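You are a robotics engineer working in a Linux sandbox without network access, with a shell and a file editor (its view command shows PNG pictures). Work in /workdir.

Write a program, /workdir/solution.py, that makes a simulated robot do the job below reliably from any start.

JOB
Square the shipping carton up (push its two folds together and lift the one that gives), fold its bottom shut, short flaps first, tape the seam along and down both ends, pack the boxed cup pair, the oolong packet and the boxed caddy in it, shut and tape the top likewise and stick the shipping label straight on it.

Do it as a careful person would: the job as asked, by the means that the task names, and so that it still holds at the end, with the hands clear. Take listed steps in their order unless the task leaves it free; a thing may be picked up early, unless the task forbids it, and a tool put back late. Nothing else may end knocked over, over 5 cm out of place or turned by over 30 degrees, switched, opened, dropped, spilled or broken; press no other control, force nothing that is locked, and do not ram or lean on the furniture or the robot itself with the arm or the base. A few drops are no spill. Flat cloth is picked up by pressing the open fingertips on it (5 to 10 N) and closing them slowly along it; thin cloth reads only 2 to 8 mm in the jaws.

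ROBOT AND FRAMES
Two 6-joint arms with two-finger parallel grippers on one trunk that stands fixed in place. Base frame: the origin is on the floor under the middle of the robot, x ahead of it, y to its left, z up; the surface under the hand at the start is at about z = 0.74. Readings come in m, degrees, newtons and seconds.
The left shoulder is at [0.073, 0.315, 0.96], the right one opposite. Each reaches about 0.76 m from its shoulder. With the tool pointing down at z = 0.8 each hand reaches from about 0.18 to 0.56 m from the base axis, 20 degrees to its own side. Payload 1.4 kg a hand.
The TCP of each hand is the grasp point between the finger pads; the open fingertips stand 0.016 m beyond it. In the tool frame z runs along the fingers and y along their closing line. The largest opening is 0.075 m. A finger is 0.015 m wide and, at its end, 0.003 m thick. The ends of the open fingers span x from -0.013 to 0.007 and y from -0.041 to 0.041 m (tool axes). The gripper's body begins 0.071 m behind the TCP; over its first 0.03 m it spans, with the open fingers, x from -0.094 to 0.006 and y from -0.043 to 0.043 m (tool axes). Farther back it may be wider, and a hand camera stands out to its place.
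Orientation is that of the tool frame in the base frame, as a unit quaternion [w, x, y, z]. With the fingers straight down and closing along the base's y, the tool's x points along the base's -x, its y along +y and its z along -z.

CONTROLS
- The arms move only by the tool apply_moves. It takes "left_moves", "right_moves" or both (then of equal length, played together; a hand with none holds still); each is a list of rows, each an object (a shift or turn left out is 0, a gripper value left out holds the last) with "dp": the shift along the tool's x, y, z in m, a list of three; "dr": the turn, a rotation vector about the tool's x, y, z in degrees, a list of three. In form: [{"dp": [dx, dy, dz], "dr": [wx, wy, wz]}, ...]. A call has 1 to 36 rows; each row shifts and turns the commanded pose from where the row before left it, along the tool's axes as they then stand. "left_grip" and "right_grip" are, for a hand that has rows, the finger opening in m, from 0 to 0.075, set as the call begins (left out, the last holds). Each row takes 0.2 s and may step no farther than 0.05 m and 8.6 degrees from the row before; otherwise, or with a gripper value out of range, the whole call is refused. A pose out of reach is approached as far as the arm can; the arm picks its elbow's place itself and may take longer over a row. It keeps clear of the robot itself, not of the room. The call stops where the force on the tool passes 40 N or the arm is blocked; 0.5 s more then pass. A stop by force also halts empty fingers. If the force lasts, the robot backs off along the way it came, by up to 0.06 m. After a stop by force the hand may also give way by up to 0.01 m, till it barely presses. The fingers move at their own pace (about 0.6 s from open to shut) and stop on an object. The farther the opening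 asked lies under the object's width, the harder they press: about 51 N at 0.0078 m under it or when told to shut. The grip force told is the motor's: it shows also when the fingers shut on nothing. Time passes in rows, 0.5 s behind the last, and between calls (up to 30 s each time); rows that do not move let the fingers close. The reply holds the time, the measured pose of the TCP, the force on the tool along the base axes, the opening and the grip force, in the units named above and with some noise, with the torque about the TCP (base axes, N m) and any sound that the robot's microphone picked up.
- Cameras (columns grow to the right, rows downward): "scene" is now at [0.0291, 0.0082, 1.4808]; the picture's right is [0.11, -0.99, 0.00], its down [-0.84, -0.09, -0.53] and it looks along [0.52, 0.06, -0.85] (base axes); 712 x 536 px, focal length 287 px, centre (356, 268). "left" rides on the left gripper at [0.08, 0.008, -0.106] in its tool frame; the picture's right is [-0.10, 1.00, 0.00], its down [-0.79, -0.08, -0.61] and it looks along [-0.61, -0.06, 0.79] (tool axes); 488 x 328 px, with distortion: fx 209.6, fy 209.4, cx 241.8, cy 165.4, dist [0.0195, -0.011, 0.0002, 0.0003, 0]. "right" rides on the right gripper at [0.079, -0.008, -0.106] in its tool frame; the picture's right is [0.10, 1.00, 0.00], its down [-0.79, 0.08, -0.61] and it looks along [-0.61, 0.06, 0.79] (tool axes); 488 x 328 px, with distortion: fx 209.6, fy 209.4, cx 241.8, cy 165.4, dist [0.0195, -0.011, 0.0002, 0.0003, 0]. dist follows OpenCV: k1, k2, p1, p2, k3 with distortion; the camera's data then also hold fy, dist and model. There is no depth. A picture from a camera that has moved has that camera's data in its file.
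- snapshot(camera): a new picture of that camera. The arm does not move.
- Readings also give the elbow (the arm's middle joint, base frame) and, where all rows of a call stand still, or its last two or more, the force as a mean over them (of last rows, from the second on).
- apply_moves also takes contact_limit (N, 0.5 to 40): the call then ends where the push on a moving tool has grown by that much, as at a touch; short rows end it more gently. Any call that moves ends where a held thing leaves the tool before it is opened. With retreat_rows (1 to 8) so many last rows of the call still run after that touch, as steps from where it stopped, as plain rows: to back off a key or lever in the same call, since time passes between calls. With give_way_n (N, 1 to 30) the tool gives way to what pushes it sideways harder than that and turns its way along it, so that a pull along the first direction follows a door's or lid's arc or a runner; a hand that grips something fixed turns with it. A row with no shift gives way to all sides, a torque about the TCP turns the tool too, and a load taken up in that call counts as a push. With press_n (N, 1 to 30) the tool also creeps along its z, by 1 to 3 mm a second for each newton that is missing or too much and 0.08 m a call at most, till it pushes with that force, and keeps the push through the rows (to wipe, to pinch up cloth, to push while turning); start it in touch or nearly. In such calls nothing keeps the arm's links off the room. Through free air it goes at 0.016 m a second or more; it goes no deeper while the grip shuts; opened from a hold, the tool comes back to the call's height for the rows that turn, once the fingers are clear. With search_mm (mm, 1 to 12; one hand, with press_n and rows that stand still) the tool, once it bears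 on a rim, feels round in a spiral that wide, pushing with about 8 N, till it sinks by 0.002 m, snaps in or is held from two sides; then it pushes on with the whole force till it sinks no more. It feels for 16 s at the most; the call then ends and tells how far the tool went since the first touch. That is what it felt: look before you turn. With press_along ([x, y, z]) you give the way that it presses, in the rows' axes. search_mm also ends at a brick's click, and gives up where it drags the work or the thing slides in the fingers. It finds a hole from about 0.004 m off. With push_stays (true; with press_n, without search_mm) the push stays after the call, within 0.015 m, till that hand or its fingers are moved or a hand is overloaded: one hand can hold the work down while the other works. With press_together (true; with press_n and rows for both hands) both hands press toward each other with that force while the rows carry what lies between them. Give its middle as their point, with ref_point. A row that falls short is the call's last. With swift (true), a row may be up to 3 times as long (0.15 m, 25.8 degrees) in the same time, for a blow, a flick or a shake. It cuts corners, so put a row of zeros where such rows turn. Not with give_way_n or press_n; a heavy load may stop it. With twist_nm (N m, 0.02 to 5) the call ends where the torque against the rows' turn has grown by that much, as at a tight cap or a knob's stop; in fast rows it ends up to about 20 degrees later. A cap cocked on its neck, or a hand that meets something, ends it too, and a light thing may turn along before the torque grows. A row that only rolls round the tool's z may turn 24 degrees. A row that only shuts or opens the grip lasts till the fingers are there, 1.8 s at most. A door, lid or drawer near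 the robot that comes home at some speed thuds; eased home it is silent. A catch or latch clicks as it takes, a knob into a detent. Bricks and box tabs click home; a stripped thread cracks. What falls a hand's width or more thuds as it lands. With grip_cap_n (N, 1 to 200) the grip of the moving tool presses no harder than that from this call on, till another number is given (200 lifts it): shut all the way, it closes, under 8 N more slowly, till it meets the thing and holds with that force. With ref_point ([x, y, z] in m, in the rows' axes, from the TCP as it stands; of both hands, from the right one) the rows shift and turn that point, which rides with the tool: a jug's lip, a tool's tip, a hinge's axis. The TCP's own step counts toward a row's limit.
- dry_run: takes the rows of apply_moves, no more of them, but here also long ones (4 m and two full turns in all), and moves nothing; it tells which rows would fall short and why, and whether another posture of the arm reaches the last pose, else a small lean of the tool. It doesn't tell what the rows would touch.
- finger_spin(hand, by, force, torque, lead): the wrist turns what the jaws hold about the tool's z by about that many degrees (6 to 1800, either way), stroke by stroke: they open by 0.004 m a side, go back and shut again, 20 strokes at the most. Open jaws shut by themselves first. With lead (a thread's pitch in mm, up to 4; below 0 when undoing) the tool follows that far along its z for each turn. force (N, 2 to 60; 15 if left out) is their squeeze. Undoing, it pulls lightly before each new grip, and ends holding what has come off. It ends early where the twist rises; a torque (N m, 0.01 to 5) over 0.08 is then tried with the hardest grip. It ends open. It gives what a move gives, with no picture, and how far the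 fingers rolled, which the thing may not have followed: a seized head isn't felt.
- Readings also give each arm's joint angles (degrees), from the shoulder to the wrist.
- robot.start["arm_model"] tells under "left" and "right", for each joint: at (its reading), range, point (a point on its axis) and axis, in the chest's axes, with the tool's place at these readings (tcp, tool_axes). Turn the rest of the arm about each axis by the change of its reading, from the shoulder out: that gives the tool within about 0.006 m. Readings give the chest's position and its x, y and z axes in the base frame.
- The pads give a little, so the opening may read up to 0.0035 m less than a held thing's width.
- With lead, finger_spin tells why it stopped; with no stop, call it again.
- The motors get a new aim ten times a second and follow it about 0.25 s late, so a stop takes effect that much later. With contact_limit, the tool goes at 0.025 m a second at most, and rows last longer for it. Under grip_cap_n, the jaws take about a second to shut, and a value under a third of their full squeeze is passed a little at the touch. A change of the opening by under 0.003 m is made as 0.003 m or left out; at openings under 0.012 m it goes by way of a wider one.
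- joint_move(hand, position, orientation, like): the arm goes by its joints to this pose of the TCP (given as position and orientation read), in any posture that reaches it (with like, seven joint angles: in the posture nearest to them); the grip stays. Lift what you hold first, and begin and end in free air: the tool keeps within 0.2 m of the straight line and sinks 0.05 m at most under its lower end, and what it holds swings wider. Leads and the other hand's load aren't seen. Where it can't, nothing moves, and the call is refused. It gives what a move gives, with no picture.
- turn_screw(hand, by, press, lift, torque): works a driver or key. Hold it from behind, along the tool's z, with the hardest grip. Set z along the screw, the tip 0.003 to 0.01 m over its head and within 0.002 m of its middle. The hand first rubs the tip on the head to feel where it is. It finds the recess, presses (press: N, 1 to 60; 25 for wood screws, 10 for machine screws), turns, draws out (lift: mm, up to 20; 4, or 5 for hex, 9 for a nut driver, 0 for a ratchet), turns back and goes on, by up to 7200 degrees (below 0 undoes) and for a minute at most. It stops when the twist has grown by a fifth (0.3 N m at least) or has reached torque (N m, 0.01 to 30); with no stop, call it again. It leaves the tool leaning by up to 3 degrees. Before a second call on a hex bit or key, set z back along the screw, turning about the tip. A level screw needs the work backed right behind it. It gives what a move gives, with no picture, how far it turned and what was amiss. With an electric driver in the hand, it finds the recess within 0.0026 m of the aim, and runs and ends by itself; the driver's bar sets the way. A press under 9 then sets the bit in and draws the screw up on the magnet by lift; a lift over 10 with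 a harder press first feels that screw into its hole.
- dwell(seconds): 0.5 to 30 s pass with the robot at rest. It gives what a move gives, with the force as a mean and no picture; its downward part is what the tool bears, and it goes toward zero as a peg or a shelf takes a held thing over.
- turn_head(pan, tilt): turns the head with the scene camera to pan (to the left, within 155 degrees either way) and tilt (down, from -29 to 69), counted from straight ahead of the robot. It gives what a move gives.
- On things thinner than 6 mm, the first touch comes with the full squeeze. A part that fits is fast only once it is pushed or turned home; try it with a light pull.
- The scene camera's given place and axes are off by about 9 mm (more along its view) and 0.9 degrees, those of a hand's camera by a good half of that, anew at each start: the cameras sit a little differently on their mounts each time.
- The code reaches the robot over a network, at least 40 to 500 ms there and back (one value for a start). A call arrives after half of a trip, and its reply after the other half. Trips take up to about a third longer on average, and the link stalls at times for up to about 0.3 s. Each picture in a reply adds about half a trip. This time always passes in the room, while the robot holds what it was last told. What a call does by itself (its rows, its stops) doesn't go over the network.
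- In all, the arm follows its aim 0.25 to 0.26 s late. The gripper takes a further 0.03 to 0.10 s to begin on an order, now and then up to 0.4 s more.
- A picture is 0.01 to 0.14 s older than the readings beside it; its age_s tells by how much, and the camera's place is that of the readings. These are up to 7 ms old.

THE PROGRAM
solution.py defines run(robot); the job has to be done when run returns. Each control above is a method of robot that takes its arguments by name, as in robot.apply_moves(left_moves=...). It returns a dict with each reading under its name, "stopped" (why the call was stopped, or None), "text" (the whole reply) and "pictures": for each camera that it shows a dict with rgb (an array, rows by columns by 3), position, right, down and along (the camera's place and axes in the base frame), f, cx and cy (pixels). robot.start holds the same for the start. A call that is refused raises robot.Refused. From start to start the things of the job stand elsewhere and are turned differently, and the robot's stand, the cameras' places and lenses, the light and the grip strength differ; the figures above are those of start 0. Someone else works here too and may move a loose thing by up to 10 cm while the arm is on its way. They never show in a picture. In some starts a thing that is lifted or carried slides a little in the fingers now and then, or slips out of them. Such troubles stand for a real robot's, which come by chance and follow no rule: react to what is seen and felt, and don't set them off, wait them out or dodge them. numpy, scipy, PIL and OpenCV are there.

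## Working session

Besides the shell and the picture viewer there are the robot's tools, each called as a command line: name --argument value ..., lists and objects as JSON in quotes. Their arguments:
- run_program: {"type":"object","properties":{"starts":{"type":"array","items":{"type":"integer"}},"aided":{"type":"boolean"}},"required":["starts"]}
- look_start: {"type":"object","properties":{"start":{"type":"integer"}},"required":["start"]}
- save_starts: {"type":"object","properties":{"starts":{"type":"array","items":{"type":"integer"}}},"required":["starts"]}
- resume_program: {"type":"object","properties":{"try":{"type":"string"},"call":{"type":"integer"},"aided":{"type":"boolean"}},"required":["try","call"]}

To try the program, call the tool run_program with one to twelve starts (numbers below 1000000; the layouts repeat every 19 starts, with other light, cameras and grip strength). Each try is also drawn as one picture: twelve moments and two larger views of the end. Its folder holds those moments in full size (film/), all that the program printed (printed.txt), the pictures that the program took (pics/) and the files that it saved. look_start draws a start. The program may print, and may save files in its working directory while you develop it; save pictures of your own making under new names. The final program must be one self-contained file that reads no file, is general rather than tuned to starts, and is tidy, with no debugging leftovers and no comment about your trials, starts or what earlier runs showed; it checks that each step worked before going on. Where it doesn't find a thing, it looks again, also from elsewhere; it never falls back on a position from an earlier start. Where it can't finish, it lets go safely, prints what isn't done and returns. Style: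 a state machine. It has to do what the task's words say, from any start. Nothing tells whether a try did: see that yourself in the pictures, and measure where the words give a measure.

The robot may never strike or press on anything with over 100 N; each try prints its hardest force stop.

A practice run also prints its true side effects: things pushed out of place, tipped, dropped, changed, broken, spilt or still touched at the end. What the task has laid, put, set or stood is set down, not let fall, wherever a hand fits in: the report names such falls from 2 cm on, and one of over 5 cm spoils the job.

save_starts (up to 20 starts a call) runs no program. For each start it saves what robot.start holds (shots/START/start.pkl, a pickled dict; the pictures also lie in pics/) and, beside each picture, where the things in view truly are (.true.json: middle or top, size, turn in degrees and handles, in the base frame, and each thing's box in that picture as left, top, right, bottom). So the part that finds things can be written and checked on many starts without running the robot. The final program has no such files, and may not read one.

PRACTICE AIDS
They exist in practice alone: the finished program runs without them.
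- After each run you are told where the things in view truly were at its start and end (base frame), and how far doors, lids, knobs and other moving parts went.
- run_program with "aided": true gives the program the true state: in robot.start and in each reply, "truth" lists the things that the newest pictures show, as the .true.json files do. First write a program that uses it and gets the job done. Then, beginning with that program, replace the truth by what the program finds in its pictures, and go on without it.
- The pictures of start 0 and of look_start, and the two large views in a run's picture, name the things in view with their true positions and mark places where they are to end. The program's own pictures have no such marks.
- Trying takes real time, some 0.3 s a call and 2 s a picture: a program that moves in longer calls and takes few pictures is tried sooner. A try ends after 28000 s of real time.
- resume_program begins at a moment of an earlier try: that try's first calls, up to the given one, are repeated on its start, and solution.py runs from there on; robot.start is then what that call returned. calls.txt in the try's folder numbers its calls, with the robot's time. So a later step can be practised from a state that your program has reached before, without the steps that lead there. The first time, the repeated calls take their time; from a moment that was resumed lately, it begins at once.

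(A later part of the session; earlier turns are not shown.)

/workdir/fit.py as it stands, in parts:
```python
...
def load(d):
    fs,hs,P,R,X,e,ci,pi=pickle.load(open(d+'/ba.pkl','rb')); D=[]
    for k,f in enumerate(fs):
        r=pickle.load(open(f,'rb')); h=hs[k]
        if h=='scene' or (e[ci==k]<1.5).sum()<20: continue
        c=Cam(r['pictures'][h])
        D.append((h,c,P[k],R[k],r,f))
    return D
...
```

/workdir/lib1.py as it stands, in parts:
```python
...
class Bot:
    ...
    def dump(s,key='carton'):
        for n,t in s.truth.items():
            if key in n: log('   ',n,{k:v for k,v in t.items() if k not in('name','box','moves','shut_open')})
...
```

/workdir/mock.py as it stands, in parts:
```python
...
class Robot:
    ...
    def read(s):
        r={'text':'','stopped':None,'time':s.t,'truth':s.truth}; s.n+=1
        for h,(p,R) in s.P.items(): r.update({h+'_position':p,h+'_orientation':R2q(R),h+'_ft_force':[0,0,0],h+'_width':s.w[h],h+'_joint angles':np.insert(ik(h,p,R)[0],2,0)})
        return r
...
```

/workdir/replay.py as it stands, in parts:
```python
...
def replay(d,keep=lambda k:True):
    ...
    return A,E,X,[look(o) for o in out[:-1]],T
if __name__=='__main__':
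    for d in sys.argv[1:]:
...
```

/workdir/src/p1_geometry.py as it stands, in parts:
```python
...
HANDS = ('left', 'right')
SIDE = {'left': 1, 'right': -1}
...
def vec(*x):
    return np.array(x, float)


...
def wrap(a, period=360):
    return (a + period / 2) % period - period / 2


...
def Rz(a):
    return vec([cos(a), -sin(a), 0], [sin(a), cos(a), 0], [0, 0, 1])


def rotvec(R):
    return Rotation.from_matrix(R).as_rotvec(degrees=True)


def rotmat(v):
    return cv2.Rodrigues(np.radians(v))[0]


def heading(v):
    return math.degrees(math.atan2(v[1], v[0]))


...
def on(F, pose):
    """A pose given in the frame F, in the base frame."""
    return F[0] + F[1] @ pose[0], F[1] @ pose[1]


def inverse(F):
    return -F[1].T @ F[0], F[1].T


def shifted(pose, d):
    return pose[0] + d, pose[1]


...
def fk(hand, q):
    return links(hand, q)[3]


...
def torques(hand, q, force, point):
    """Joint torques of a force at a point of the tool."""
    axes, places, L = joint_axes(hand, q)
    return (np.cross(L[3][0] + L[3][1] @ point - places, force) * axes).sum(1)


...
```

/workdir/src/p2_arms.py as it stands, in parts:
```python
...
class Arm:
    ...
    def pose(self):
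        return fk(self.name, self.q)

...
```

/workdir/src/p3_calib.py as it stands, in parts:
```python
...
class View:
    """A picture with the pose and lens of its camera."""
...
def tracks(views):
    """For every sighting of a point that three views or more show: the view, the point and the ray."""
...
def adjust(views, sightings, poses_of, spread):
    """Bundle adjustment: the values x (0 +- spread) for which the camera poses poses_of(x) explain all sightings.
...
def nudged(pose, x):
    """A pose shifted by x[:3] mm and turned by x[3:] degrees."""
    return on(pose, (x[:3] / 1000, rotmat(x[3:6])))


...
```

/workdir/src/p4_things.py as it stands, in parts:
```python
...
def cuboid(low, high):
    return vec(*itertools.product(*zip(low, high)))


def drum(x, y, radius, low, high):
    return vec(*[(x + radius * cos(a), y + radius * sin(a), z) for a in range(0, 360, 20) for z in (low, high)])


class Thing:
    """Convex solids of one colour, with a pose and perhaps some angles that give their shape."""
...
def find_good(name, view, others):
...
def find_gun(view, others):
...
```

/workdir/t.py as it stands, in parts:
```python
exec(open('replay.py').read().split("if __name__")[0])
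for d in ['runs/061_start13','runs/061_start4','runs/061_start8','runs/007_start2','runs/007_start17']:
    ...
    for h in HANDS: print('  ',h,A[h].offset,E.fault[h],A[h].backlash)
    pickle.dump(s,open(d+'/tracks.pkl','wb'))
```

```bash
cd /workdir; cat > sf2.py <<'E'
exec(open('replay.py').read().split("if __name__")[0])
from scipy.optimize import least_squares
def free(d):
    A,E,X,V,T=replay(d); s=pickle.load(open(d+'/tracks.pkl','rb')); P0=[v.pose for v in V]
    po=lambda x:[nudged(p,y) for p,y in zip(P0,x.reshape(-1,6))]
    x,X,off=adjust(V,s,po,np.tile([8,8,8,1.5,1.5,1.5],len(V)).astype(float))
    for v,p in zip(V,po(x)): v.pose=p
    return V,T,X[np.bincount(s[1],off<1)>=4],np.median(off)
for d in sys.argv[1:]:
    V,T,X,o=free(d); print(d,o)
    for it in range(2):
        G={n:find_good(n,V[0],[]) for n in GOODS}; P=[];Q=[]
        for n,t in G.items():
            t=fit(t,V,vec(20,20,20,3,3,15),[o for o in G.values() if o is not t],.01); P.append(t.pose[0]); Q.append(T[n]['centre']); G[n]=t
            print('  ',n,(t.pose[0]-Q[-1])*1000,rotvec(t.pose[1]@Rz(-T[n]['yaw']) if abs(wrap(heading(t.pose[1][:,0])-T[n]['yaw']))<20 else t.pose[1]@Rz(-heading(t.pose[1][:,0]))),t.match)
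        break
    pickle.dump((X,[v.__dict__ for v in V],T),open(d+'/free.pkl','wb'))
E
python3 sf2.py runs/061_start13 runs/061_start4 runs/061_start8 runs/007_start2 runs/007_start17; python3 - <<'E'
import pickle
s=pickle.load(open('/workdir/shots/13/start.pkl','rb'))
import pprint; pprint.pprint(s['arm_model'],width=200,compact=True)
s=pickle.load(open('/workdir/shots/4/start.pkl','rb')); print(s['arm_model']['left']); print(s['text'][-600:])
E
```

```text
runs/061_start13 0.29169418690636306
   boxed cup pair [-3.053 10.633 -5.326] [ 1.915 -8.162  0.107] 0.8734177215189873
   oolong packet [ 2.697  2.556 -0.818] [-1.893  0.61  -0.016] 0.9313186813186813
   boxed caddy [ 1.282 10.279 -2.436] [ 0.185 -2.096  2.616] 0.9451476793248945
runs/061_start4 0.25576326646591224
   boxed cup pair [-8.301 10.161 -5.439] [ 3.708  3.086 -0.042] 0.9769585253456221
   oolong packet [-6.907 12.372 -9.937] [-0.522  5.405  3.057] 0.9372937293729373
   boxed caddy [ -7.652  15.022 -13.277] [-0.206  6.24   8.151] 1.0
runs/061_start8 0.26411213794993815
   boxed cup pair [ 7.081 -3.212 -8.052] [ 2.451 -0.587 -0.017] 0.9522184300341296
   oolong packet [ 5.213 -4.453 -4.477] [-0.279 -2.062 -0.221] 0.9924242424242424
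   boxed caddy [ 4.556 -3.296 -3.782] [ 3.456 -0.102  0.035] 0.9931506849315068
runs/007_start2 0.213164227838433
   boxed cup pair [-7.533  2.184 -0.678] [-3.695  3.639  0.048] 0.8283828382838284
   oolong packet [-6.023  3.099 -3.371] [-3.068  4.955  1.134] 0.7980225988700564
   boxed caddy [-6.016  5.676 -5.156] [-2.128  2.953 -0.033] 0.623342175066313
runs/007_start17 0.22916806734239553
   boxed cup pair [-9.731  5.158 -0.476] [-1.454 -0.867 -0.467] 0.8846153846153846
   oolong packet [-6.365  7.298 -2.868] [-6.093  3.283  0.486] 0.6758620689655173
   boxed caddy [-8.477  6.579 -1.685] [-5.129  1.736  0.041] 0.6392045454545454
{'left': {'at': [0.29, 7.01, 0.0, 103.18, 69.7, 89.35, -0.97],
          'axis': [[0.0, 0.0, -1.0], [0.005, 1.0, 0.0], [0.0, 0.0, 0.0], [0.005, 1.0, 0.0], [0.005, 1.0, 0.0], [1.0, -0.005, 0.0019], [-0.0019, 0.0114, 0.9999]],
          'point': [[0.06, 0.3, -0.0409], [0.08, 0.2999, 0.0], [0.08, 0.2999, 0.0], [0.1122, 0.2997, 0.262], [0.3629, 0.2985, 0.2338], [0.4025, 0.2983, 0.1599], [0.3631, 0.2981, 0.1245]],
          'range': [[-148.0, 173.0], [-88.0, 118.0], [0.0, 0.0], [2.0, 175.0], [-88.0, 88.0], [2.0, 178.0], [-118.0, 118.0]],
          'slides': [False, False, False, False, False, False, False],
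          'tcp': [0.3193, 0.2976, -0.0066],
          'tool_axes': [[-0.9998, 0.0219, -0.0021], [0.0219, 0.9997, -0.0114], [0.0019, -0.0114, -0.9999]]},
 'right': {'at': [47.03, 22.04, 0.0, 83.75, 75.04, 90.54, 46.11],
           'axis': [[0.0, 0.0, 1.0], [-0.7317, 0.6817, 0.0], [0.0, 0.0, 0.0], [-0.7317, 0.6817, 0.0], [-0.7317, 0.6817, 0.0], [-0.6816, -0.7316, 0.0145], [-0.0029, -0.017, -0.9999]],
           'point': [[0.06, -0.3, -0.0409], [0.0736, -0.2853, 0.0], [0.0736, -0.2853, 0.0], [0.1411, -0.2129, 0.2447], [0.313, -0.0284, 0.2358], [0.3392, -0.0003, 0.1612], [0.3122, -0.0298, 0.1265]],
           'range': [[-148.0, 173.0], [-88.0, 118.0], [0.0, 0.0], [2.0, 175.0], [-88.0, 88.0], [2.0, 178.0], [-118.0, 118.0]],
           'slides': [False, False, False, False, False, False, False],
           'tcp': [0.2678, -0.0328, -0.0043],
           'tool_axes': [[-0.9999, -0.0161, 0.0032], [-0.0162, 0.9997, -0.017], [-0.0029, -0.017, -0.9999]]}}
{'at': [3.83, 19.57, 0.0, 87.55, 72.76, 90.88, 2.71], 'range': [[-148.0, 173.0], [-88.0, 118.0], [0.0, 0.0], [2.0, 175.0], [-88.0, 88.0], [2.0, 178.0], [-118.0, 118.0]], 'point': [[0.06, 0.3, -0.0409], [0.08, 0.2986, 0.0], [0.08, 0.2986, 0.0], [0.1682, 0.2927, 0.2488], [0.4194, 0.2759, 0.234], [0.459, 0.2733, 0.1601], [0.4197, 0.2764, 0.1247]], 'axis': [[0.0, 0.0, -1.0], [0.0669, 0.9978, 0.0], [0.0, 0.0, 0.0], [0.0669, 0.9978, 0.0], [0.0669, 0.9978, 0.0], [0.9978, -0.0669, 0.0021], [-0.0031, -0.0152, 0.9999]], 'slides': [False, False, False, False, False, False, False], 'tcp': [0.3761, 0.2793, -0.0064], 'tool_axes': [[-0.9998, 0.0196, -0.0028], [0.0196, 0.9997, 0.0152], [0.0031, 0.0152, -0.9999]]}
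2]
left_ft_torque: [0.01, -0.03, 0.02]
left_width: 0.075
left_grip_force: 0.1
left_joint angles: [3.8, 19.6, 0.0, 87.5, 72.8, 90.9, 2.7]
left_elbow: [0.1681, 0.293, 1.2088]
right_position: [0.2701, -0.0386, 0.9551]
right_orientation: [0.007, -0.01, 1.0, 0.0]
right_ft_force: [0.3, 0.6, 0.1]
right_ft_torque: [0.0, 0.04, 0.02]
right_width: 0.075
right_grip_force: 0.0
right_joint angles: [46.2, 20.1, 0.0, 86.3, 73.1, 90.6, 45.0]
right_elbow: [0.137, -0.2199, 1.208]
chest position: [0.0, -0.0, 0.9601]
chest axes: [[1.0, 0.0004, 0.0], [-0.0004, 1.0, 0.0], [0.0, 0.0, 1.0]]
head pan, tilt: [4.8, 53.1]
```

```bash
cd /workdir; cat > sf3.py <<'E'
exec(open('load.py').read())
def free_of(d):
    X,V,T=pickle.load(open(d+'/free.pkl','rb')); out=[]
    for v in V:
        w=View.__new__(View); w.__dict__.update(v); w.tints={}; out.append(w)
    return X,out,T
class Par(Thing):
    def parts(s): return s.f(s.shape/1000)
def par(name,tint,pose,f,shape):
    t=Par(name,tint,pose,shape=shape); t.f=f; return t
if __name__=='__main__':
  for d in sys.argv[1:]:
    X,V,T=free_of(d); S=V[0]; print(d)
    G={n:find_good(n,S,[]) for n in GOODS}; g=find_gun(S,[])
    for n,t in G.items():
        b=par(n,t.tint,t.pose,lambda s:[cuboid(-s/2,s/2)],vec(*GOODS[n][1])*1000); b=fit(b,V,vec(20,20,20,0,0,15,5,5,5),[o for o in G.values() if o is not t],.01); print('  ',n,b.shape,b.match,(b.pose[0]-T[n]['centre'])*1000)
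    gg=par('g','gun',g.pose,lambda s:[drum(-.107,.058,s[0],-s[1],s[1]),cuboid((s[2],.0335-s[4],s[5]),(s[3],.0335+s[4],s[6]))],(55,25,-295,-175,12,-14,14))
    gg=fit(gg,V,vec(20,20,20,1,1,15,*[8]*7),[],.012); print('   gun',gg.shape,gg.match,gg.pose[0],rotvec(gg.pose[1]),T.get('red tape gun'))
    c=T['shipping carton']; psi=c['yaw']+90; p=vec(*c['centre'])+Rz(psi)@vec(0,-.07,0.005)
    cc=par('c','card',(p,Rz(psi)),lambda s:[cuboid((-s[0],-s[1],-s[2]),(s[0],s[1],s[2])),cuboid((-.048,-s[3],-s[2]),(.048,s[3],s[2]))],(120,170,5,172))
    cc=fit(cc,V,vec(20,20,20,2,2,5,5,5,3,5),[g,*G.values()],.02); print('   carton',cc.shape,cc.match,(cc.pose[0]-p)*1000,rotvec(cc.pose[1]@Rz(-psi)))
    c=T['shipping label']; p=vec(*c['centre']); 
    ff=par('f','dark',(p,Rz(c['yaw']+90)),lambda s:[cuboid((-.027,-s[1],-s[2]),(s[0],s[1],0))],(85,59,75)); ff=fit(ff,V,vec(30,30,10,1,1,5,10,10,5),[g],.04); print('   feeder',ff.shape,ff.match,(ff.pose[0]-p)*1000)
    ll=Thing('l','white',ff.pose,[LABEL]); ll=fit(ll,V,vec(10,10,10,1,1,5),[g],.008); print('   label',ll.match,ll.seen,(ll.pose[0]-p)*1000,on(inverse(ff.pose),ll.pose)[0]*1000)
E
python3 sf3.py runs/061_start13 runs/061_start4 runs/061_start8 runs/007_start2 runs/007_start17
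```

```text
runs/061_start13
   boxed cup pair [99.963 50.767 35.561] 0.9612903225806452 [-2.911  6.094 -0.752]
   oolong packet [84.689 47.135 31.737] 0.9915730337078652 [4.063 1.976 1.942]
   boxed caddy [51.439 51.932 38.156] 0.9853587115666179 [ 0.608  9.635 -0.452]
   gun [  51.409   25.291 -295.023 -170.223    7.795  -15.213   16.167] 0.7941176470588235 [ 0.493 -0.299  0.774] [-0.828 -0.464  5.781] {'name': 'red tape gun', 'centre': [0.323, -0.274, 0.769], 'size': [0.307, 0.125, 0.058], 'yaw': 2.0, 'tilt': 0, 'foot_top_z': [0.74, 0.798], 'handles': [[0.23, -0.295, 0.769]]}
   carton [117.937 166.827   1.968 169.914] 0.9942738157209786 [12.844  7.466  0.617] [-1.47   0.315  2.148]
   feeder [99.304 59.942 71.875] 0.7008849557522124 [32.82  17.175 -5.854]
   label 0.9661538461538461 325 [21.247 16.972 -1.456] [-11.681   0.229   4.101]
runs/061_start4
   boxed cup pair [98.626 51.355 37.633] 1.0 [-10.408   6.979  -4.34 ]
   oolong packet [83.892 47.388 31.395] 0.9744897959183674 [-7.778 10.714 -9.513]
   boxed caddy [50.396 51.087 37.126] 0.9941520467836257 [-10.084  11.409 -10.912]
   gun [  50.483   24.605 -292.688 -166.955    8.912  -15.798   12.385] 0.8933454876937101 [ 0.675 -0.275  0.764] [-1.612 -0.036  2.853] {'name': 'red tape gun', 'centre': [0.529, -0.243, 0.769], 'size': [0.307, 0.125, 0.058], 'yaw': 1.0, 'tilt': 0, 'foot_top_z': [0.74, 0.798], 'handles': [[0.436, -0.262, 0.769]]}
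   carton [118.139 167.223   2.67  170.3  ] 0.9895765472312703 [-3.938  9.704 -9.394] [-0.791  0.815  1.167]
   feeder [80.581 59.43  75.78 ] 0.7139588100686499 [ 13.332  14.792 -14.56 ]
   label 1.0 208 [  4.419  14.214 -14.783] [-8.918 -0.391 -0.346]
runs/061_start8
   boxed cup pair [101.595  51.741  36.376] 0.9591836734693877 [ 6.072 -5.033 -4.415]
   oolong packet [85.82  48.506 31.705] 1.0 [ 4.654 -5.556 -2.599]
   boxed caddy [52.22  52.301 38.205] 0.9929328621908127 [ 4.934 -4.105 -2.122]
   gun [  51.697   24.387 -295.934 -169.63     8.473   -9.888   17.364] 0.7374005305039788 [ 0.524 -0.292  0.769] [-0.255 -1.052  0.652] {'name': 'red tape gun', 'centre': [0.379, -0.24, 0.769], 'size': [0.307, 0.125, 0.058], 'yaw': 0.0, 'tilt': 0, 'foot_top_z': [0.74, 0.798], 'handles': [[0.285, -0.257, 0.769]]}
   carton [118.668 167.774   2.332 170.474] 0.9906296851574213 [ 2.209 -4.614 -4.423] [-1.138  0.344  0.006]
   feeder [106.531  59.432  72.975] 0.6697080291970803 [ 8.542 -6.185 -7.185]
   label 0.9651162790697675 258 [-2.164 -5.998 -3.013] [-10.745   0.417   4.056]
runs/007_start2
   boxed cup pair [102.366  51.098  36.326] 0.8389261744966443 [-6.652  1.64  -1.051]
   oolong packet [86.19  47.909 32.195] 0.8049490538573508 [-7.261  1.034 -1.722]
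   boxed caddy [51.337 51.752 38.086] 0.6428571428571429 [-8.017  1.662 -3.111]
   gun [  52.126   23.45  -294.894 -168.998    8.855  -13.306   15.205] 0.7540106951871658 [ 0.565 -0.338  0.767] [ 0.195 -0.008  0.168] {'name': 'red tape gun', 'centre': [0.422, -0.293, 0.769], 'size': [0.307, 0.125, 0.058], 'yaw': -1.0, 'tilt': 0, 'foot_top_z': [0.74, 0.798], 'handles': [[0.328, -0.308, 0.769]]}
   carton [118.659 166.747   2.732 169.863] 0.8584229390681004 [-4.401  3.347 -3.278] [-1.007  0.76   0.237]
   feeder [81.132 58.131 75.493] 0.6411657559198543 [ 8.695  6.155 -5.334]
   label 0.8199052132701422 211 [-1.086  5.888 -4.233] [-9.79  -0.268  1.015]
runs/007_start17
   boxed cup pair [102.1    50.835  35.606] 0.8910411622276029 [-8.848  2.369  1.601]
   oolong packet [84.832 48.241 30.698] 0.6788218793828892 [-8.846  4.447 -0.432]
   boxed caddy [52.026 51.112 36.913] 0.6597633136094675 [-10.34    3.211   0.433]
   gun [  51.802   23.604 -294.432 -168.288    8.738  -14.512   13.578] 0.6295081967213115 [ 0.522 -0.326  0.769] [0.221 0.004 2.206] {'name': 'red tape gun', 'centre': [0.379, -0.29, 0.769], 'size': [0.307, 0.125, 0.058], 'yaw': 0.0, 'tilt': 0, 'foot_top_z': [0.74, 0.798], 'handles': [[0.285, -0.307, 0.769]]}
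   carton [118.044 165.985   3.596 169.305] 0.8577265973254086 [-5.076  5.559 -2.372] [-0.933  0.522  0.636]
   feeder [79.952 58.924 74.107] 0.6742957746478874 [ 8.117  8.638 -4.397]
   label 0.7954545454545454 264 [-2.462  9.189 -2.748] [-10.578   0.763   1.564]
```

```bash
cd /workdir; cat > sf4.py <<'E'
exec(open('sf3.py').read().split("if __name__")[0])
from scipy.optimize import least_squares
for d in sys.argv[1:]:
    X,V,T=free_of(d); S=V[0]
    G={n:find_good(n,S,[]) for n in GOODS}; g=find_gun(S,[]); P=[];Q=[]
    for n,t in G.items():
        t.pad=-.0013; b=fit(t,V,vec(20,20,20,0,0,15),[o for o in G.values() if o is not t],.01); P.append(b.pose[0]); Q.append(T[n]['centre'])
    c=T['shipping carton']; psi=c['yaw']+90; p=vec(*c['centre'])+Rz(psi)@vec(0,-.07,0.0045)
    cc=Thing('c','card',(p,Rz(psi)),[cuboid((-.1185,-.167,-.003),(.1185,.167,.003)),cuboid((-.048,-.17,-.003),(.048,.17,.003))]); cc=fit(cc,V,vec(20,20,20,2,2,5),[g,*G.values()],.02); P.append(cc.pose[0]); Q.append(p)
    c=T['shipping label']; p=vec(*c['centre']); f=fit(Thing('f','dark',(p,Rz(c['yaw']+90)),[cuboid((-.027,-.059,-.075),(.083,.059,0))]),V,vec(30,30,10,1,1,5),[g],.04)
    ll=fit(Thing('l','white',shifted(f.pose,(-.009,0,0)),[LABEL]),V,vec(10,10,10,1,1,5),[g],.008); P.append(ll.pose[0]); Q.append(p)
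    P=np.array(P);Q=np.array(Q); m=Q.mean(0)
    tf=lambda x,P:(P-m)@rotmat(x[3:6]).T*(1+x[6]/100)+m+x[:3]/1000
    r=least_squares(lambda x:((tf(x,P)-Q)*1000).ravel(),np.zeros(7)); x=r.x
    print(d,'similarity',x); print('  res',np.round(r.fun,1))
    poses=[(tf(x,v.pose[0]),rotmat(x[3:6])@v.pose[1]) for v in V]
    e=on(inverse(S.given),poses[0]); print('  true scene fault',e[0]*1000,rotvec(e[1]))
    out,mount=pickle.load(open(d+'/cal.pkl','rb'))
    pickle.dump((poses,out[1:-1],mount),open(d+'/true.pkl','wb'))
    for h in HANDS:
        D=[(o,p) for o,p in zip(out[1:-1],poses[1:]) if o['cam']==h]
        def res(x,sp):
            x=x*sp; R=[]
            for o,p in D:
                q=o['read']; q=q+x[:6]-x[6:12]*o['lead']+x[12:18]*torques(h,q,(0,0,-1),(-.04,0,-.13))
                F=on(fk(h,q),nudged(mount[h],x[18:24])); s=vec(.06,.3*SIDE[h],.96)
                F=(s+rotmat(np.r_[x[27:29],0])@(F[0]-s)*(1+x[29]/100)+x[24:27]/1000,rotmat(np.r_[x[27:29],0])@F[1])
                R.append(np.r_[(F[0]-p[0])*1000,rotvec(F[1]@p[1].T)*4])
            return np.array(R)
        base=np.r_[[5]*6,[.3]*6,[2]*6,[5]*3,[.6]*3]
        for name,ex in(('plain',[0]*6),('shift',[20,20,20,0,0,0]),('all',[20,20,20,2,2,2])):
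            sp=np.r_[base,ex]; r=least_squares(lambda x:np.r_[res(x,sp).ravel(),x],np.zeros(30)); R=res(r.x,sp); x=r.x*sp
            print('  ',h,name,'rms mm %.2f deg %.2f'%(np.sqrt((R[:,:3]**2).mean()),np.sqrt((R[:,3:]**2).mean())/4),'off',np.round(x[:6],1),'sag',np.round(x[12:18],1),'cam',np.round(x[18:24],1),np.round(x[24:],1))
E
python3 sf4.py runs/061_start13 runs/061_start4 runs/061_start8 runs/007_start2 runs/007_start17
```

```text
runs/061_start13 similarity [-7.318 -8.448  0.594  0.168 -0.507 -2.142  0.14 ]
  res [ 0.5  1.4 -1.  -0.4 -0.9  0.6  0.  -0.8  0.9 -0.  -0.3 -0.3 -0.1  0.7 -0.2]
  true scene fault [-0.288  0.538 -1.065] [0.175 0.074 1.063]
   left plain rms mm 1.36 deg 0.23 off [-1.1 -0.9  0.8 -0.5 -2.3  5.2] sag [-0.   0.8  0.2  0.6 -1.1  0. ] cam [-1.4  0.3 -3.5  0.2 -0.2 -0.2] [0. 0. 0. 0. 0. 0.]
   left shift rms mm 0.81 deg 0.16 off [-0.6 -0.2  0.1 -0.1 -2.   5.4] sag [ 0.   0.  -0.2  0.5 -0.4 -0.1] cam [-0.8 -0.7 -2.4  0.3 -0.3 -0.3] [-2.5  4.2 -1.2  0.   0.   0. ]
   left all rms mm 0.40 deg 0.09 off [-0.6 -0.1  0.1 -0.1 -2.2  5.8] sag [0.  0.8 0.2 0.6 0.7 0.1] cam [-0.4 -0.8 -2.5  0.2 -0.3 -0.3] [-1.1  5.5 -1.3  0.3 -0.6 -0. ]
   right plain rms mm 5.62 deg 0.66 off [ 2.6 -3.6  4.1 -7.1  1.7 -2.4] sag [ 0.   3.  -2.1 -0.   1.2  0.5] cam [ 0.8 11.2 -4.3 -0.2  1.1  0.7] [0. 0. 0. 0. 0. 0.]
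   right shift rms mm 0.95 deg 0.23 off [ 0.1 -0.1  0.1 -6.1 -0.2 -3.5] sag [ 0.  -0.5 -0.6 -0.1 -1.2 -0. ] cam [ 2.8  4.3  6.2 -0.1  0.6  0.3] [-28.   -1.6  -1.2   0.    0.    0. ]
   right all rms mm 0.71 deg 0.15 off [ 0.1  0.2  0.4 -6.1 -0.3 -3.3] sag [ 0.   0.3 -1.1  0.7  0.8  0.1] cam [ 2.7  3.9  5.5 -0.2  0.7  0.3] [-25.5  -0.8  -1.6   0.3  -0.9  -0.3]
runs/061_start4 similarity [  4.586 -11.31   10.288  -0.172  -1.371  -0.986   0.131]
  res [-0.2 -0.7  1.1  0.3  0.2 -0.3  0.2  0.4 -0.3 -0.3  0.  -1.  -0.1  0.1  0.5]
  true scene fault [ 2.566 -3.854 -6.737] [ 0.066  0.377 -0.195]
   left plain rms mm 1.57 deg 0.36 off [ 0.2 -0.2 -0.2  1.   0.7 -3.7] sag [-0.   1.4  0.9 -0.6 -2.4 -0.1] cam [-0.1 -0.2  9.8  0.6  0.1  0.1] [0. 0. 0. 0. 0. 0.]
   left shift rms mm 1.20 deg 0.33 off [-0.2 -0.4 -0.6  1.4  0.4 -3.9] sag [ 0.   1.5  1.4 -0.4 -2.3 -0.3] cam [-0.4  1.4  5.7  0.6  0.2  0.2] [ 1.9 -3.4 -5.2  0.   0.   0. ]
   left all rms mm 0.41 deg 0.11 off [-0.1  0.3  0.3  1.3  0.  -3.3] sag [-0.   1.8  0.6  0.6  0.7  0. ] cam [0.3 1.  6.1 0.4 0.1 0.1] [ 4.9 -2.5 -5.1 -0.1 -1.7  0.1]
   right plain rms mm 2.75 deg 0.37 off [ 0.6 -0.9  0.6 -2.1  0.3  0.3] sag [-0.   0.7  2.4  1.3 -0.3 -0.1] cam [-2.8  7.2 -0.7 -0.7 -0.2 -0. ] [0. 0. 0. 0. 0. 0.]
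   right shift rms mm 1.39 deg 0.25 off [-0.3  0.4 -0.8 -1.8 -0.3 -0.2] sag [-0.  -0.7  2.   1.  -1.3 -0.3] cam [-2.6  4.6  3.2 -0.7 -0.3 -0.2] [-11.1   0.8  -0.9   0.    0.    0. ]
   right all rms mm 0.48 deg 0.08 off [-0.1  0.6  0.3 -1.8 -0.6  0.5] sag [-0.   0.4  0.1  0.5  0.4 -0. ] cam [-2.8  4.1  5.  -0.8 -0.2 -0. ] [-10.1  -2.2  -0.9  -0.2  -1.4   0.6]
runs/061_start8 similarity [-3.255  4.973  3.332  0.16  -0.323  0.672  0.232]
  res [ 0.1  0.5 -1.1 -0.  -0.3  0.9 -0.2 -0.2  1.2  0.4 -0.1 -1.3 -0.2  0.1  0.3]
  true scene fault [ 5.193 -2.469  3.129] [-0.324  0.117 -0.347]
   left plain rms mm 1.56 deg 0.26 off [-0.5 -0.7  1.  -1.9 -3.  -5.1] sag [ 0.   1.3 -0.8  1.3 -0.2  0.2] cam [-4.7  6.5 -1.2  0.  -0.6 -0.2] [0. 0. 0. 0. 0. 0.]
   left shift rms mm 0.80 deg 0.19 off [-1.1  0.1  0.2 -1.8 -3.3 -5.4] sag [ 0.   0.6 -0.2  0.8 -1.   0.1] cam [-4.9  4.2  2.7  0.  -0.5 -0.1] [-7.1 -1.1  1.4  0.   0.   0. ]
   left all rms mm 0.52 deg 0.14 off [-1.1  0.  -0.1 -1.7 -3.5 -5. ] sag [-0.   1.2  0.9  0.8  0.2  0.1] cam [-4.7  4.5  1.8 -0.  -0.5 -0.1] [-4.9 -0.2  0.9  0.3 -0.4 -0.1]
   right plain rms mm 0.72 deg 0.11 off [ 0.5  0.1 -0.2 -0.1  1.5  0.8] sag [ 0.   0.8  0.   0.9 -0.1 -0.2] cam [-4.2 -0.9 -6.2 -0.1 -0.1  0.1] [0. 0. 0. 0. 0. 0.]
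   right shift rms mm 0.65 deg 0.11 off [ 0.5  0.  -0.  -0.3  1.5  0.8] sag [-0.   0.8  0.1  1.  -0.1 -0.1] cam [-4.3 -1.  -5.9 -0.1 -0.1  0.1] [0.1 0.3 1.2 0.  0.  0. ]
   right all rms mm 0.58 deg 0.09 off [ 0.5  0.   0.2 -0.4  1.4  0.9] sag [-0.   1.   0.1  1.1  0.5 -0. ] cam [-4.3 -1.2 -4.2 -0.1 -0.1  0.1] [-1.1 -1.3  1.5 -0.  -0.2  0.5]
runs/007_start2 similarity [ 5.296 -3.099  2.883 -0.019 -0.511 -0.462  0.312]
  res [-0.1  1.   0.1 -0.4 -1.   0.5  0.3 -0.3 -0.2  0.   0.2 -0.7  0.2  0.1  0.3]
  true scene fault [ 2.064 -4.616 12.791] [ 0.654 -0.266 -0.205]
   left plain rms mm 1.31 deg 0.23 off [-0.3  1.1 -1.6  1.4  0.3 -1.8] sag [-0.  -0.2  1.8  1.2 -0.5 -0. ] cam [ 0.9 -3.5 -5.4  0.5  0.3  0.2] [0. 0. 0. 0. 0. 0.]
   left shift rms mm 1.15 deg 0.22 off [ 0.2 -0.4 -0.3  1.5  0.3 -1.3] sag [ 0.   0.7  1.1  1.5 -0.3  0. ] cam [ 0.9 -2.1 -7.5  0.5  0.4  0.3] [ 6.4  0.  -4.9  0.   0.   0. ]
   left all rms mm 1.12 deg 0.22 off [ 0.1  0.2 -0.2  1.2 -0.2 -1.3] sag [-0.   0.9  1.3  1.6  0.  -0. ] cam [ 1.  -3.2 -4.7  0.4  0.4  0.3] [ 3.1  2.8 -1.2  0.2 -0.7  1. ]
   right plain rms mm 0.59 deg 0.15 off [ 0.9 -0.1  0.2 -0.5  2.4  1.4] sag [ 0.   1.  -0.6  0.8 -0.2 -0.1] cam [ 0.9  0.9 -8.8  0.3  0.2  0.2] [0. 0. 0. 0. 0. 0.]
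   right shift rms mm 0.46 deg 0.11 off [ 0.6  1.2 -0.2 -1.1  2.3  1.1] sag [ 0.  -0.2 -0.2  0.4  0.1 -0.1] cam [ 1.2 -0.3 -7.3  0.2  0.2  0.1] [-3.9  0.   6.7  0.   0.   0. ]
   right all rms mm 0.42 deg 0.09 off [ 0.6  0.9 -0.3 -0.9  1.9  1.1] sag [-0.   0.5 -0.1  0.5  0.  -0. ] cam [ 1.1 -0.8 -4.1  0.2  0.2  0.1] [-8.3 -4.4  8.  -0.3 -0.3  1.3]
runs/007_start17 similarity [ 6.672 -5.896  1.283 -0.139 -0.301 -0.603  0.401]
  res [-0.9  0.4  0.8  0.7 -0.2 -0.4 -0.1 -0.5  0.1  0.7  0.  -1.1 -0.3  0.3  0.6]
  true scene fault [ -2.711  -3.11  -17.785] [-0.299 -0.355  0.834]
   left plain rms mm 1.27 deg 0.27 off [-0.5  1.2 -1.4  1.6  0.4  0.1] sag [-0.  -0.6  2.   2.3 -0.1 -0.1] cam [ 2.   1.   2.5  0.8  0.1 -0. ] [0. 0. 0. 0. 0. 0.]
   left shift rms mm 1.05 deg 0.25 off [-0.3  0.9  1.  -0.2  0.4  0.3] sag [-0.  -1.   1.1  1.3  0.3 -0. ] cam [ 1.6 -0.4  4.2  0.8  0.  -0. ] [ 4.  -1.1  9.1  0.   0.   0. ]
   left all rms mm 1.05 deg 0.24 off [-0.3  0.6  0.9 -0.2  0.1  0.4] sag [ 0.  -0.8  1.1  1.3 -0.  -0.1] cam [ 1.8 -0.7  4.5  0.9  0.  -0. ] [3.4 0.  9.8 0.5 0.  0.2]
   right plain rms mm 0.90 deg 0.26 off [-0.2 -0.1  0.8 -0.3  0.3  1.5] sag [-0.   0.8 -0.5  0.9  0.8  0. ] cam [ 4.4  5.8  1.3 -0.3  0.7  0.4] [0. 0. 0. 0. 0. 0.]
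   right shift rms mm 0.85 deg 0.26 off [ 0.   1.2  0.7 -1.1  0.3  1.7] sag [-0.  -0.9 -0.1  0.5  0.8  0. ] cam [ 4.7  4.7  3.1 -0.2  0.7  0.4] [-0.8 -3.   6.7  0.   0.   0. ]
   right all rms mm 0.78 deg 0.25 off [ 0.   0.8  0.6 -1.2 -0.1  1.8] sag [-0.  -0.5  0.2  0.5  0.2  0.1] cam [ 4.4  4.8  3.3 -0.2  0.7  0.4] [-1.  -3.9  7.4 -0.6 -0.   0.1]
```

```bash
cd /workdir; cat > sf5.py <<'E'
exec(open('sf3.py').read().split("if __name__")[0])
for d in sys.argv[1:]:
    X,V,T=free_of(d); s=pickle.load(open(d+'/tracks.pkl','rb')); P0=[v.pose for v in V]; names=np.array([v.name for v in V])[s[0]]
    po=lambda x:[nudged(p,y) for p,y in zip(P0,x.reshape(-1,6))]
    print(d,[(v.name,v.focal,v.centre,v.k1,v.k2) for v in (V[0],V[1],V[-1])])
    for cam in('left','right','scene'):
        c=[]
        for f in(-1,0,1):
            r=s[2].copy(); r[names==cam,:2]/=1+f*.015
            x,X,off=adjust(V,(s[0],s[1],r),po,np.tile([8,8,8,1.5,1.5,1.5],len(V)).astype(float))
            off[names==cam]*=1+f*.015; c.append(np.log1p((off/.5)**2).sum())
        print('  ',cam,np.round(c,1),'best %.2f%%'%(1.5*(c[0]-c[2])/(2*(c[0]-2*c[1]+c[2]))))
E
python3 sf5.py runs/061_start13 runs/061_start4 runs/061_start8 runs/007_start2
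```

```text
runs/061_start13 [('scene', array([334.5, 334.5]), array([356., 268.]), 0, 0), ('left', array([209.6, 209.4]), array([241.8, 165.4]), np.float64(0.0195), np.float64(-0.011)), ('right', array([209.6, 209.4]), array([241.8, 165.4]), np.float64(0.0195), np.float64(-0.011))]
   left [5740.8 5681.9 5737.7] best 0.02%
   right [5823.6 5681.9 5714.8] best 0.47%
   scene [5693.7 5681.9 5687.7] best 0.25%
runs/061_start4 [('scene', array([282.1, 282.1]), array([356., 268.]), 0, 0), ('left', array([209.6, 209.4]), array([241.8, 165.4]), np.float64(0.0195), np.float64(-0.011)), ('right', array([209.6, 209.4]), array([241.8, 165.4]), np.float64(0.0195), np.float64(-0.011))]
   left [4732.8 4615.5 4703.5] best 0.11%
   right [4737.  4615.5 4692.6] best 0.17%
   scene [4615.7 4615.5 4616.6] best -0.57%
runs/061_start8 [('scene', array([367.9, 367.9]), array([356., 268.]), 0, 0), ('left', array([209.6, 209.4]), array([241.8, 165.4]), np.float64(0.0195), np.float64(-0.011)), ('right', array([209.6, 209.4]), array([241.8, 165.4]), np.float64(0.0195), np.float64(-0.011))]
   left [6871.3 6715.4 6815.4] best 0.16%
   right [6802.4 6715.4 6768.7] best 0.18%
   scene [6718.7 6715.4 6724.8] best -0.36%
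runs/007_start2 [('scene', array([304.5, 304.5]), array([356., 268.]), 0, 0), ('left', array([209.6, 209.4]), array([241.8, 165.4]), np.float64(0.0195), np.float64(-0.011)), ('right', array([209.6, 209.4]), array([241.8, 165.4]), np.float64(0.0195), np.float64(-0.011))]
   left [6607.9 6510.8 6551.7] best 0.31%
   right [6643.5 6510.8 6548.5] best 0.42%
   scene [6509.6 6510.8 6512.8] best -2.57%
```

```bash
cd /workdir; cat > sf6.py <<'E'
exec(open('load.py').read())
from scipy.optimize import least_squares
D=[]
for d in ['runs/061_start13','runs/061_start4','runs/061_start8']:
    poses,out,mount=pickle.load(open(d+'/true.pkl','rb'))
    for h in HANDS: D.append((h,mount[h],[(o['read'],o['lead'],torques(h,o['read'],(0,0,-1),(-.04,0,-.13)),p) for o,p in zip(out,poses[1:]) if o['cam']==h]))
own=np.r_[[5]*6,[.07]*6,[5]*3,[.6]*3,20,20,20,2,2]; shared=np.r_[[4]*6,[.3]*6]
def res(x,k,S):
    h,mount,obs=D[k]; x=x*own; R=[]; s=vec(.06,.3*SIDE[h],.96); B=rotmat(np.r_[x[21:23],0])
    for q,lead,tq,p in obs:
        F=on(fk(h,q+x[:6]-(x[6:12]+S[6:12])*lead+S[:6]*tq),nudged(mount,x[12:18]))
        R.append(np.r_[(s+B@(F[0]-s)+x[18:21]/1000-p[0])*1000,rotvec(B@F[1]@p[1].T)*4])
    return np.array(R)
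n=len(own)
f=lambda x:np.concatenate([res(x[12+k*n:12+k*n+n],k,x[:12]*shared).ravel()*2 for k in range(len(D))]+[x])
r=least_squares(f,np.zeros(12+n*len(D)),max_nfev=6); S=r.x[:12]*shared; print(S,np.sqrt(np.diag(np.linalg.inv(r.jac.T@r.jac)))[:12]*shared)
for k in range(len(D)):
    x=r.x[12+k*n:12+k*n+n]; R=res(x,k,S); print(D[k][0],np.round(np.sqrt((R**2).mean(0)),2),np.round((x*own)[[*range(6),*range(12,23)]],1))
E
python3 sf6.py
```

```text
[ 0.     1.304  0.232  2.98   8.119  2.063  0.177  0.026  0.018 -0.046  0.066 -0.013] [4.    0.126 0.256 0.584 1.361 3.023 0.03  0.031 0.031 0.034 0.032 0.031]
left [0.43 0.42 0.34 0.35 0.25 0.3 ] [-0.5 -0.2  0.1 -0.2 -2.2  5.8 -0.4 -0.9 -2.6  0.2 -0.3 -0.3 -0.9  5.5 -1.3  0.3 -0.7]
right [0.81 0.64 0.9  0.46 0.66 0.53] [  0.2  -0.2   0.2  -6.2  -0.3  -3.3   2.6   3.9   6.2  -0.1   0.7   0.4 -26.2  -1.4  -1.8   0.3  -1. ]
left [0.51 0.44 0.46 0.35 0.37 0.43] [-0.1  0.5  0.3  1.1  0.  -3.3  0.2  1.   5.7  0.5  0.1  0.1  5.3 -2.7 -5.1 -0.1 -1.8]
right [0.52 0.26 0.67 0.39 0.39 0.35] [-0.1  0.6  0.1 -1.8 -0.7  0.5 -2.8  4.4  3.  -0.7 -0.2 -0.  -7.4 -0.8 -1.4 -0.2 -1.6]
left [0.59 0.42 0.57 0.38 0.79 0.39] [-1.   0.   0.2 -1.9 -3.5 -5.  -4.7  4.3  2.   0.  -0.5 -0.1 -5.1 -0.1  1.   0.3 -0.6]
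right [0.76 0.33 0.58 0.26 0.34 0.28] [ 0.5  0.1  0.1 -0.4  1.4  0.9 -4.4 -1.1 -6.  -0.  -0.1  0.1  0.9  0.1  1.   0.1 -0.4]
```

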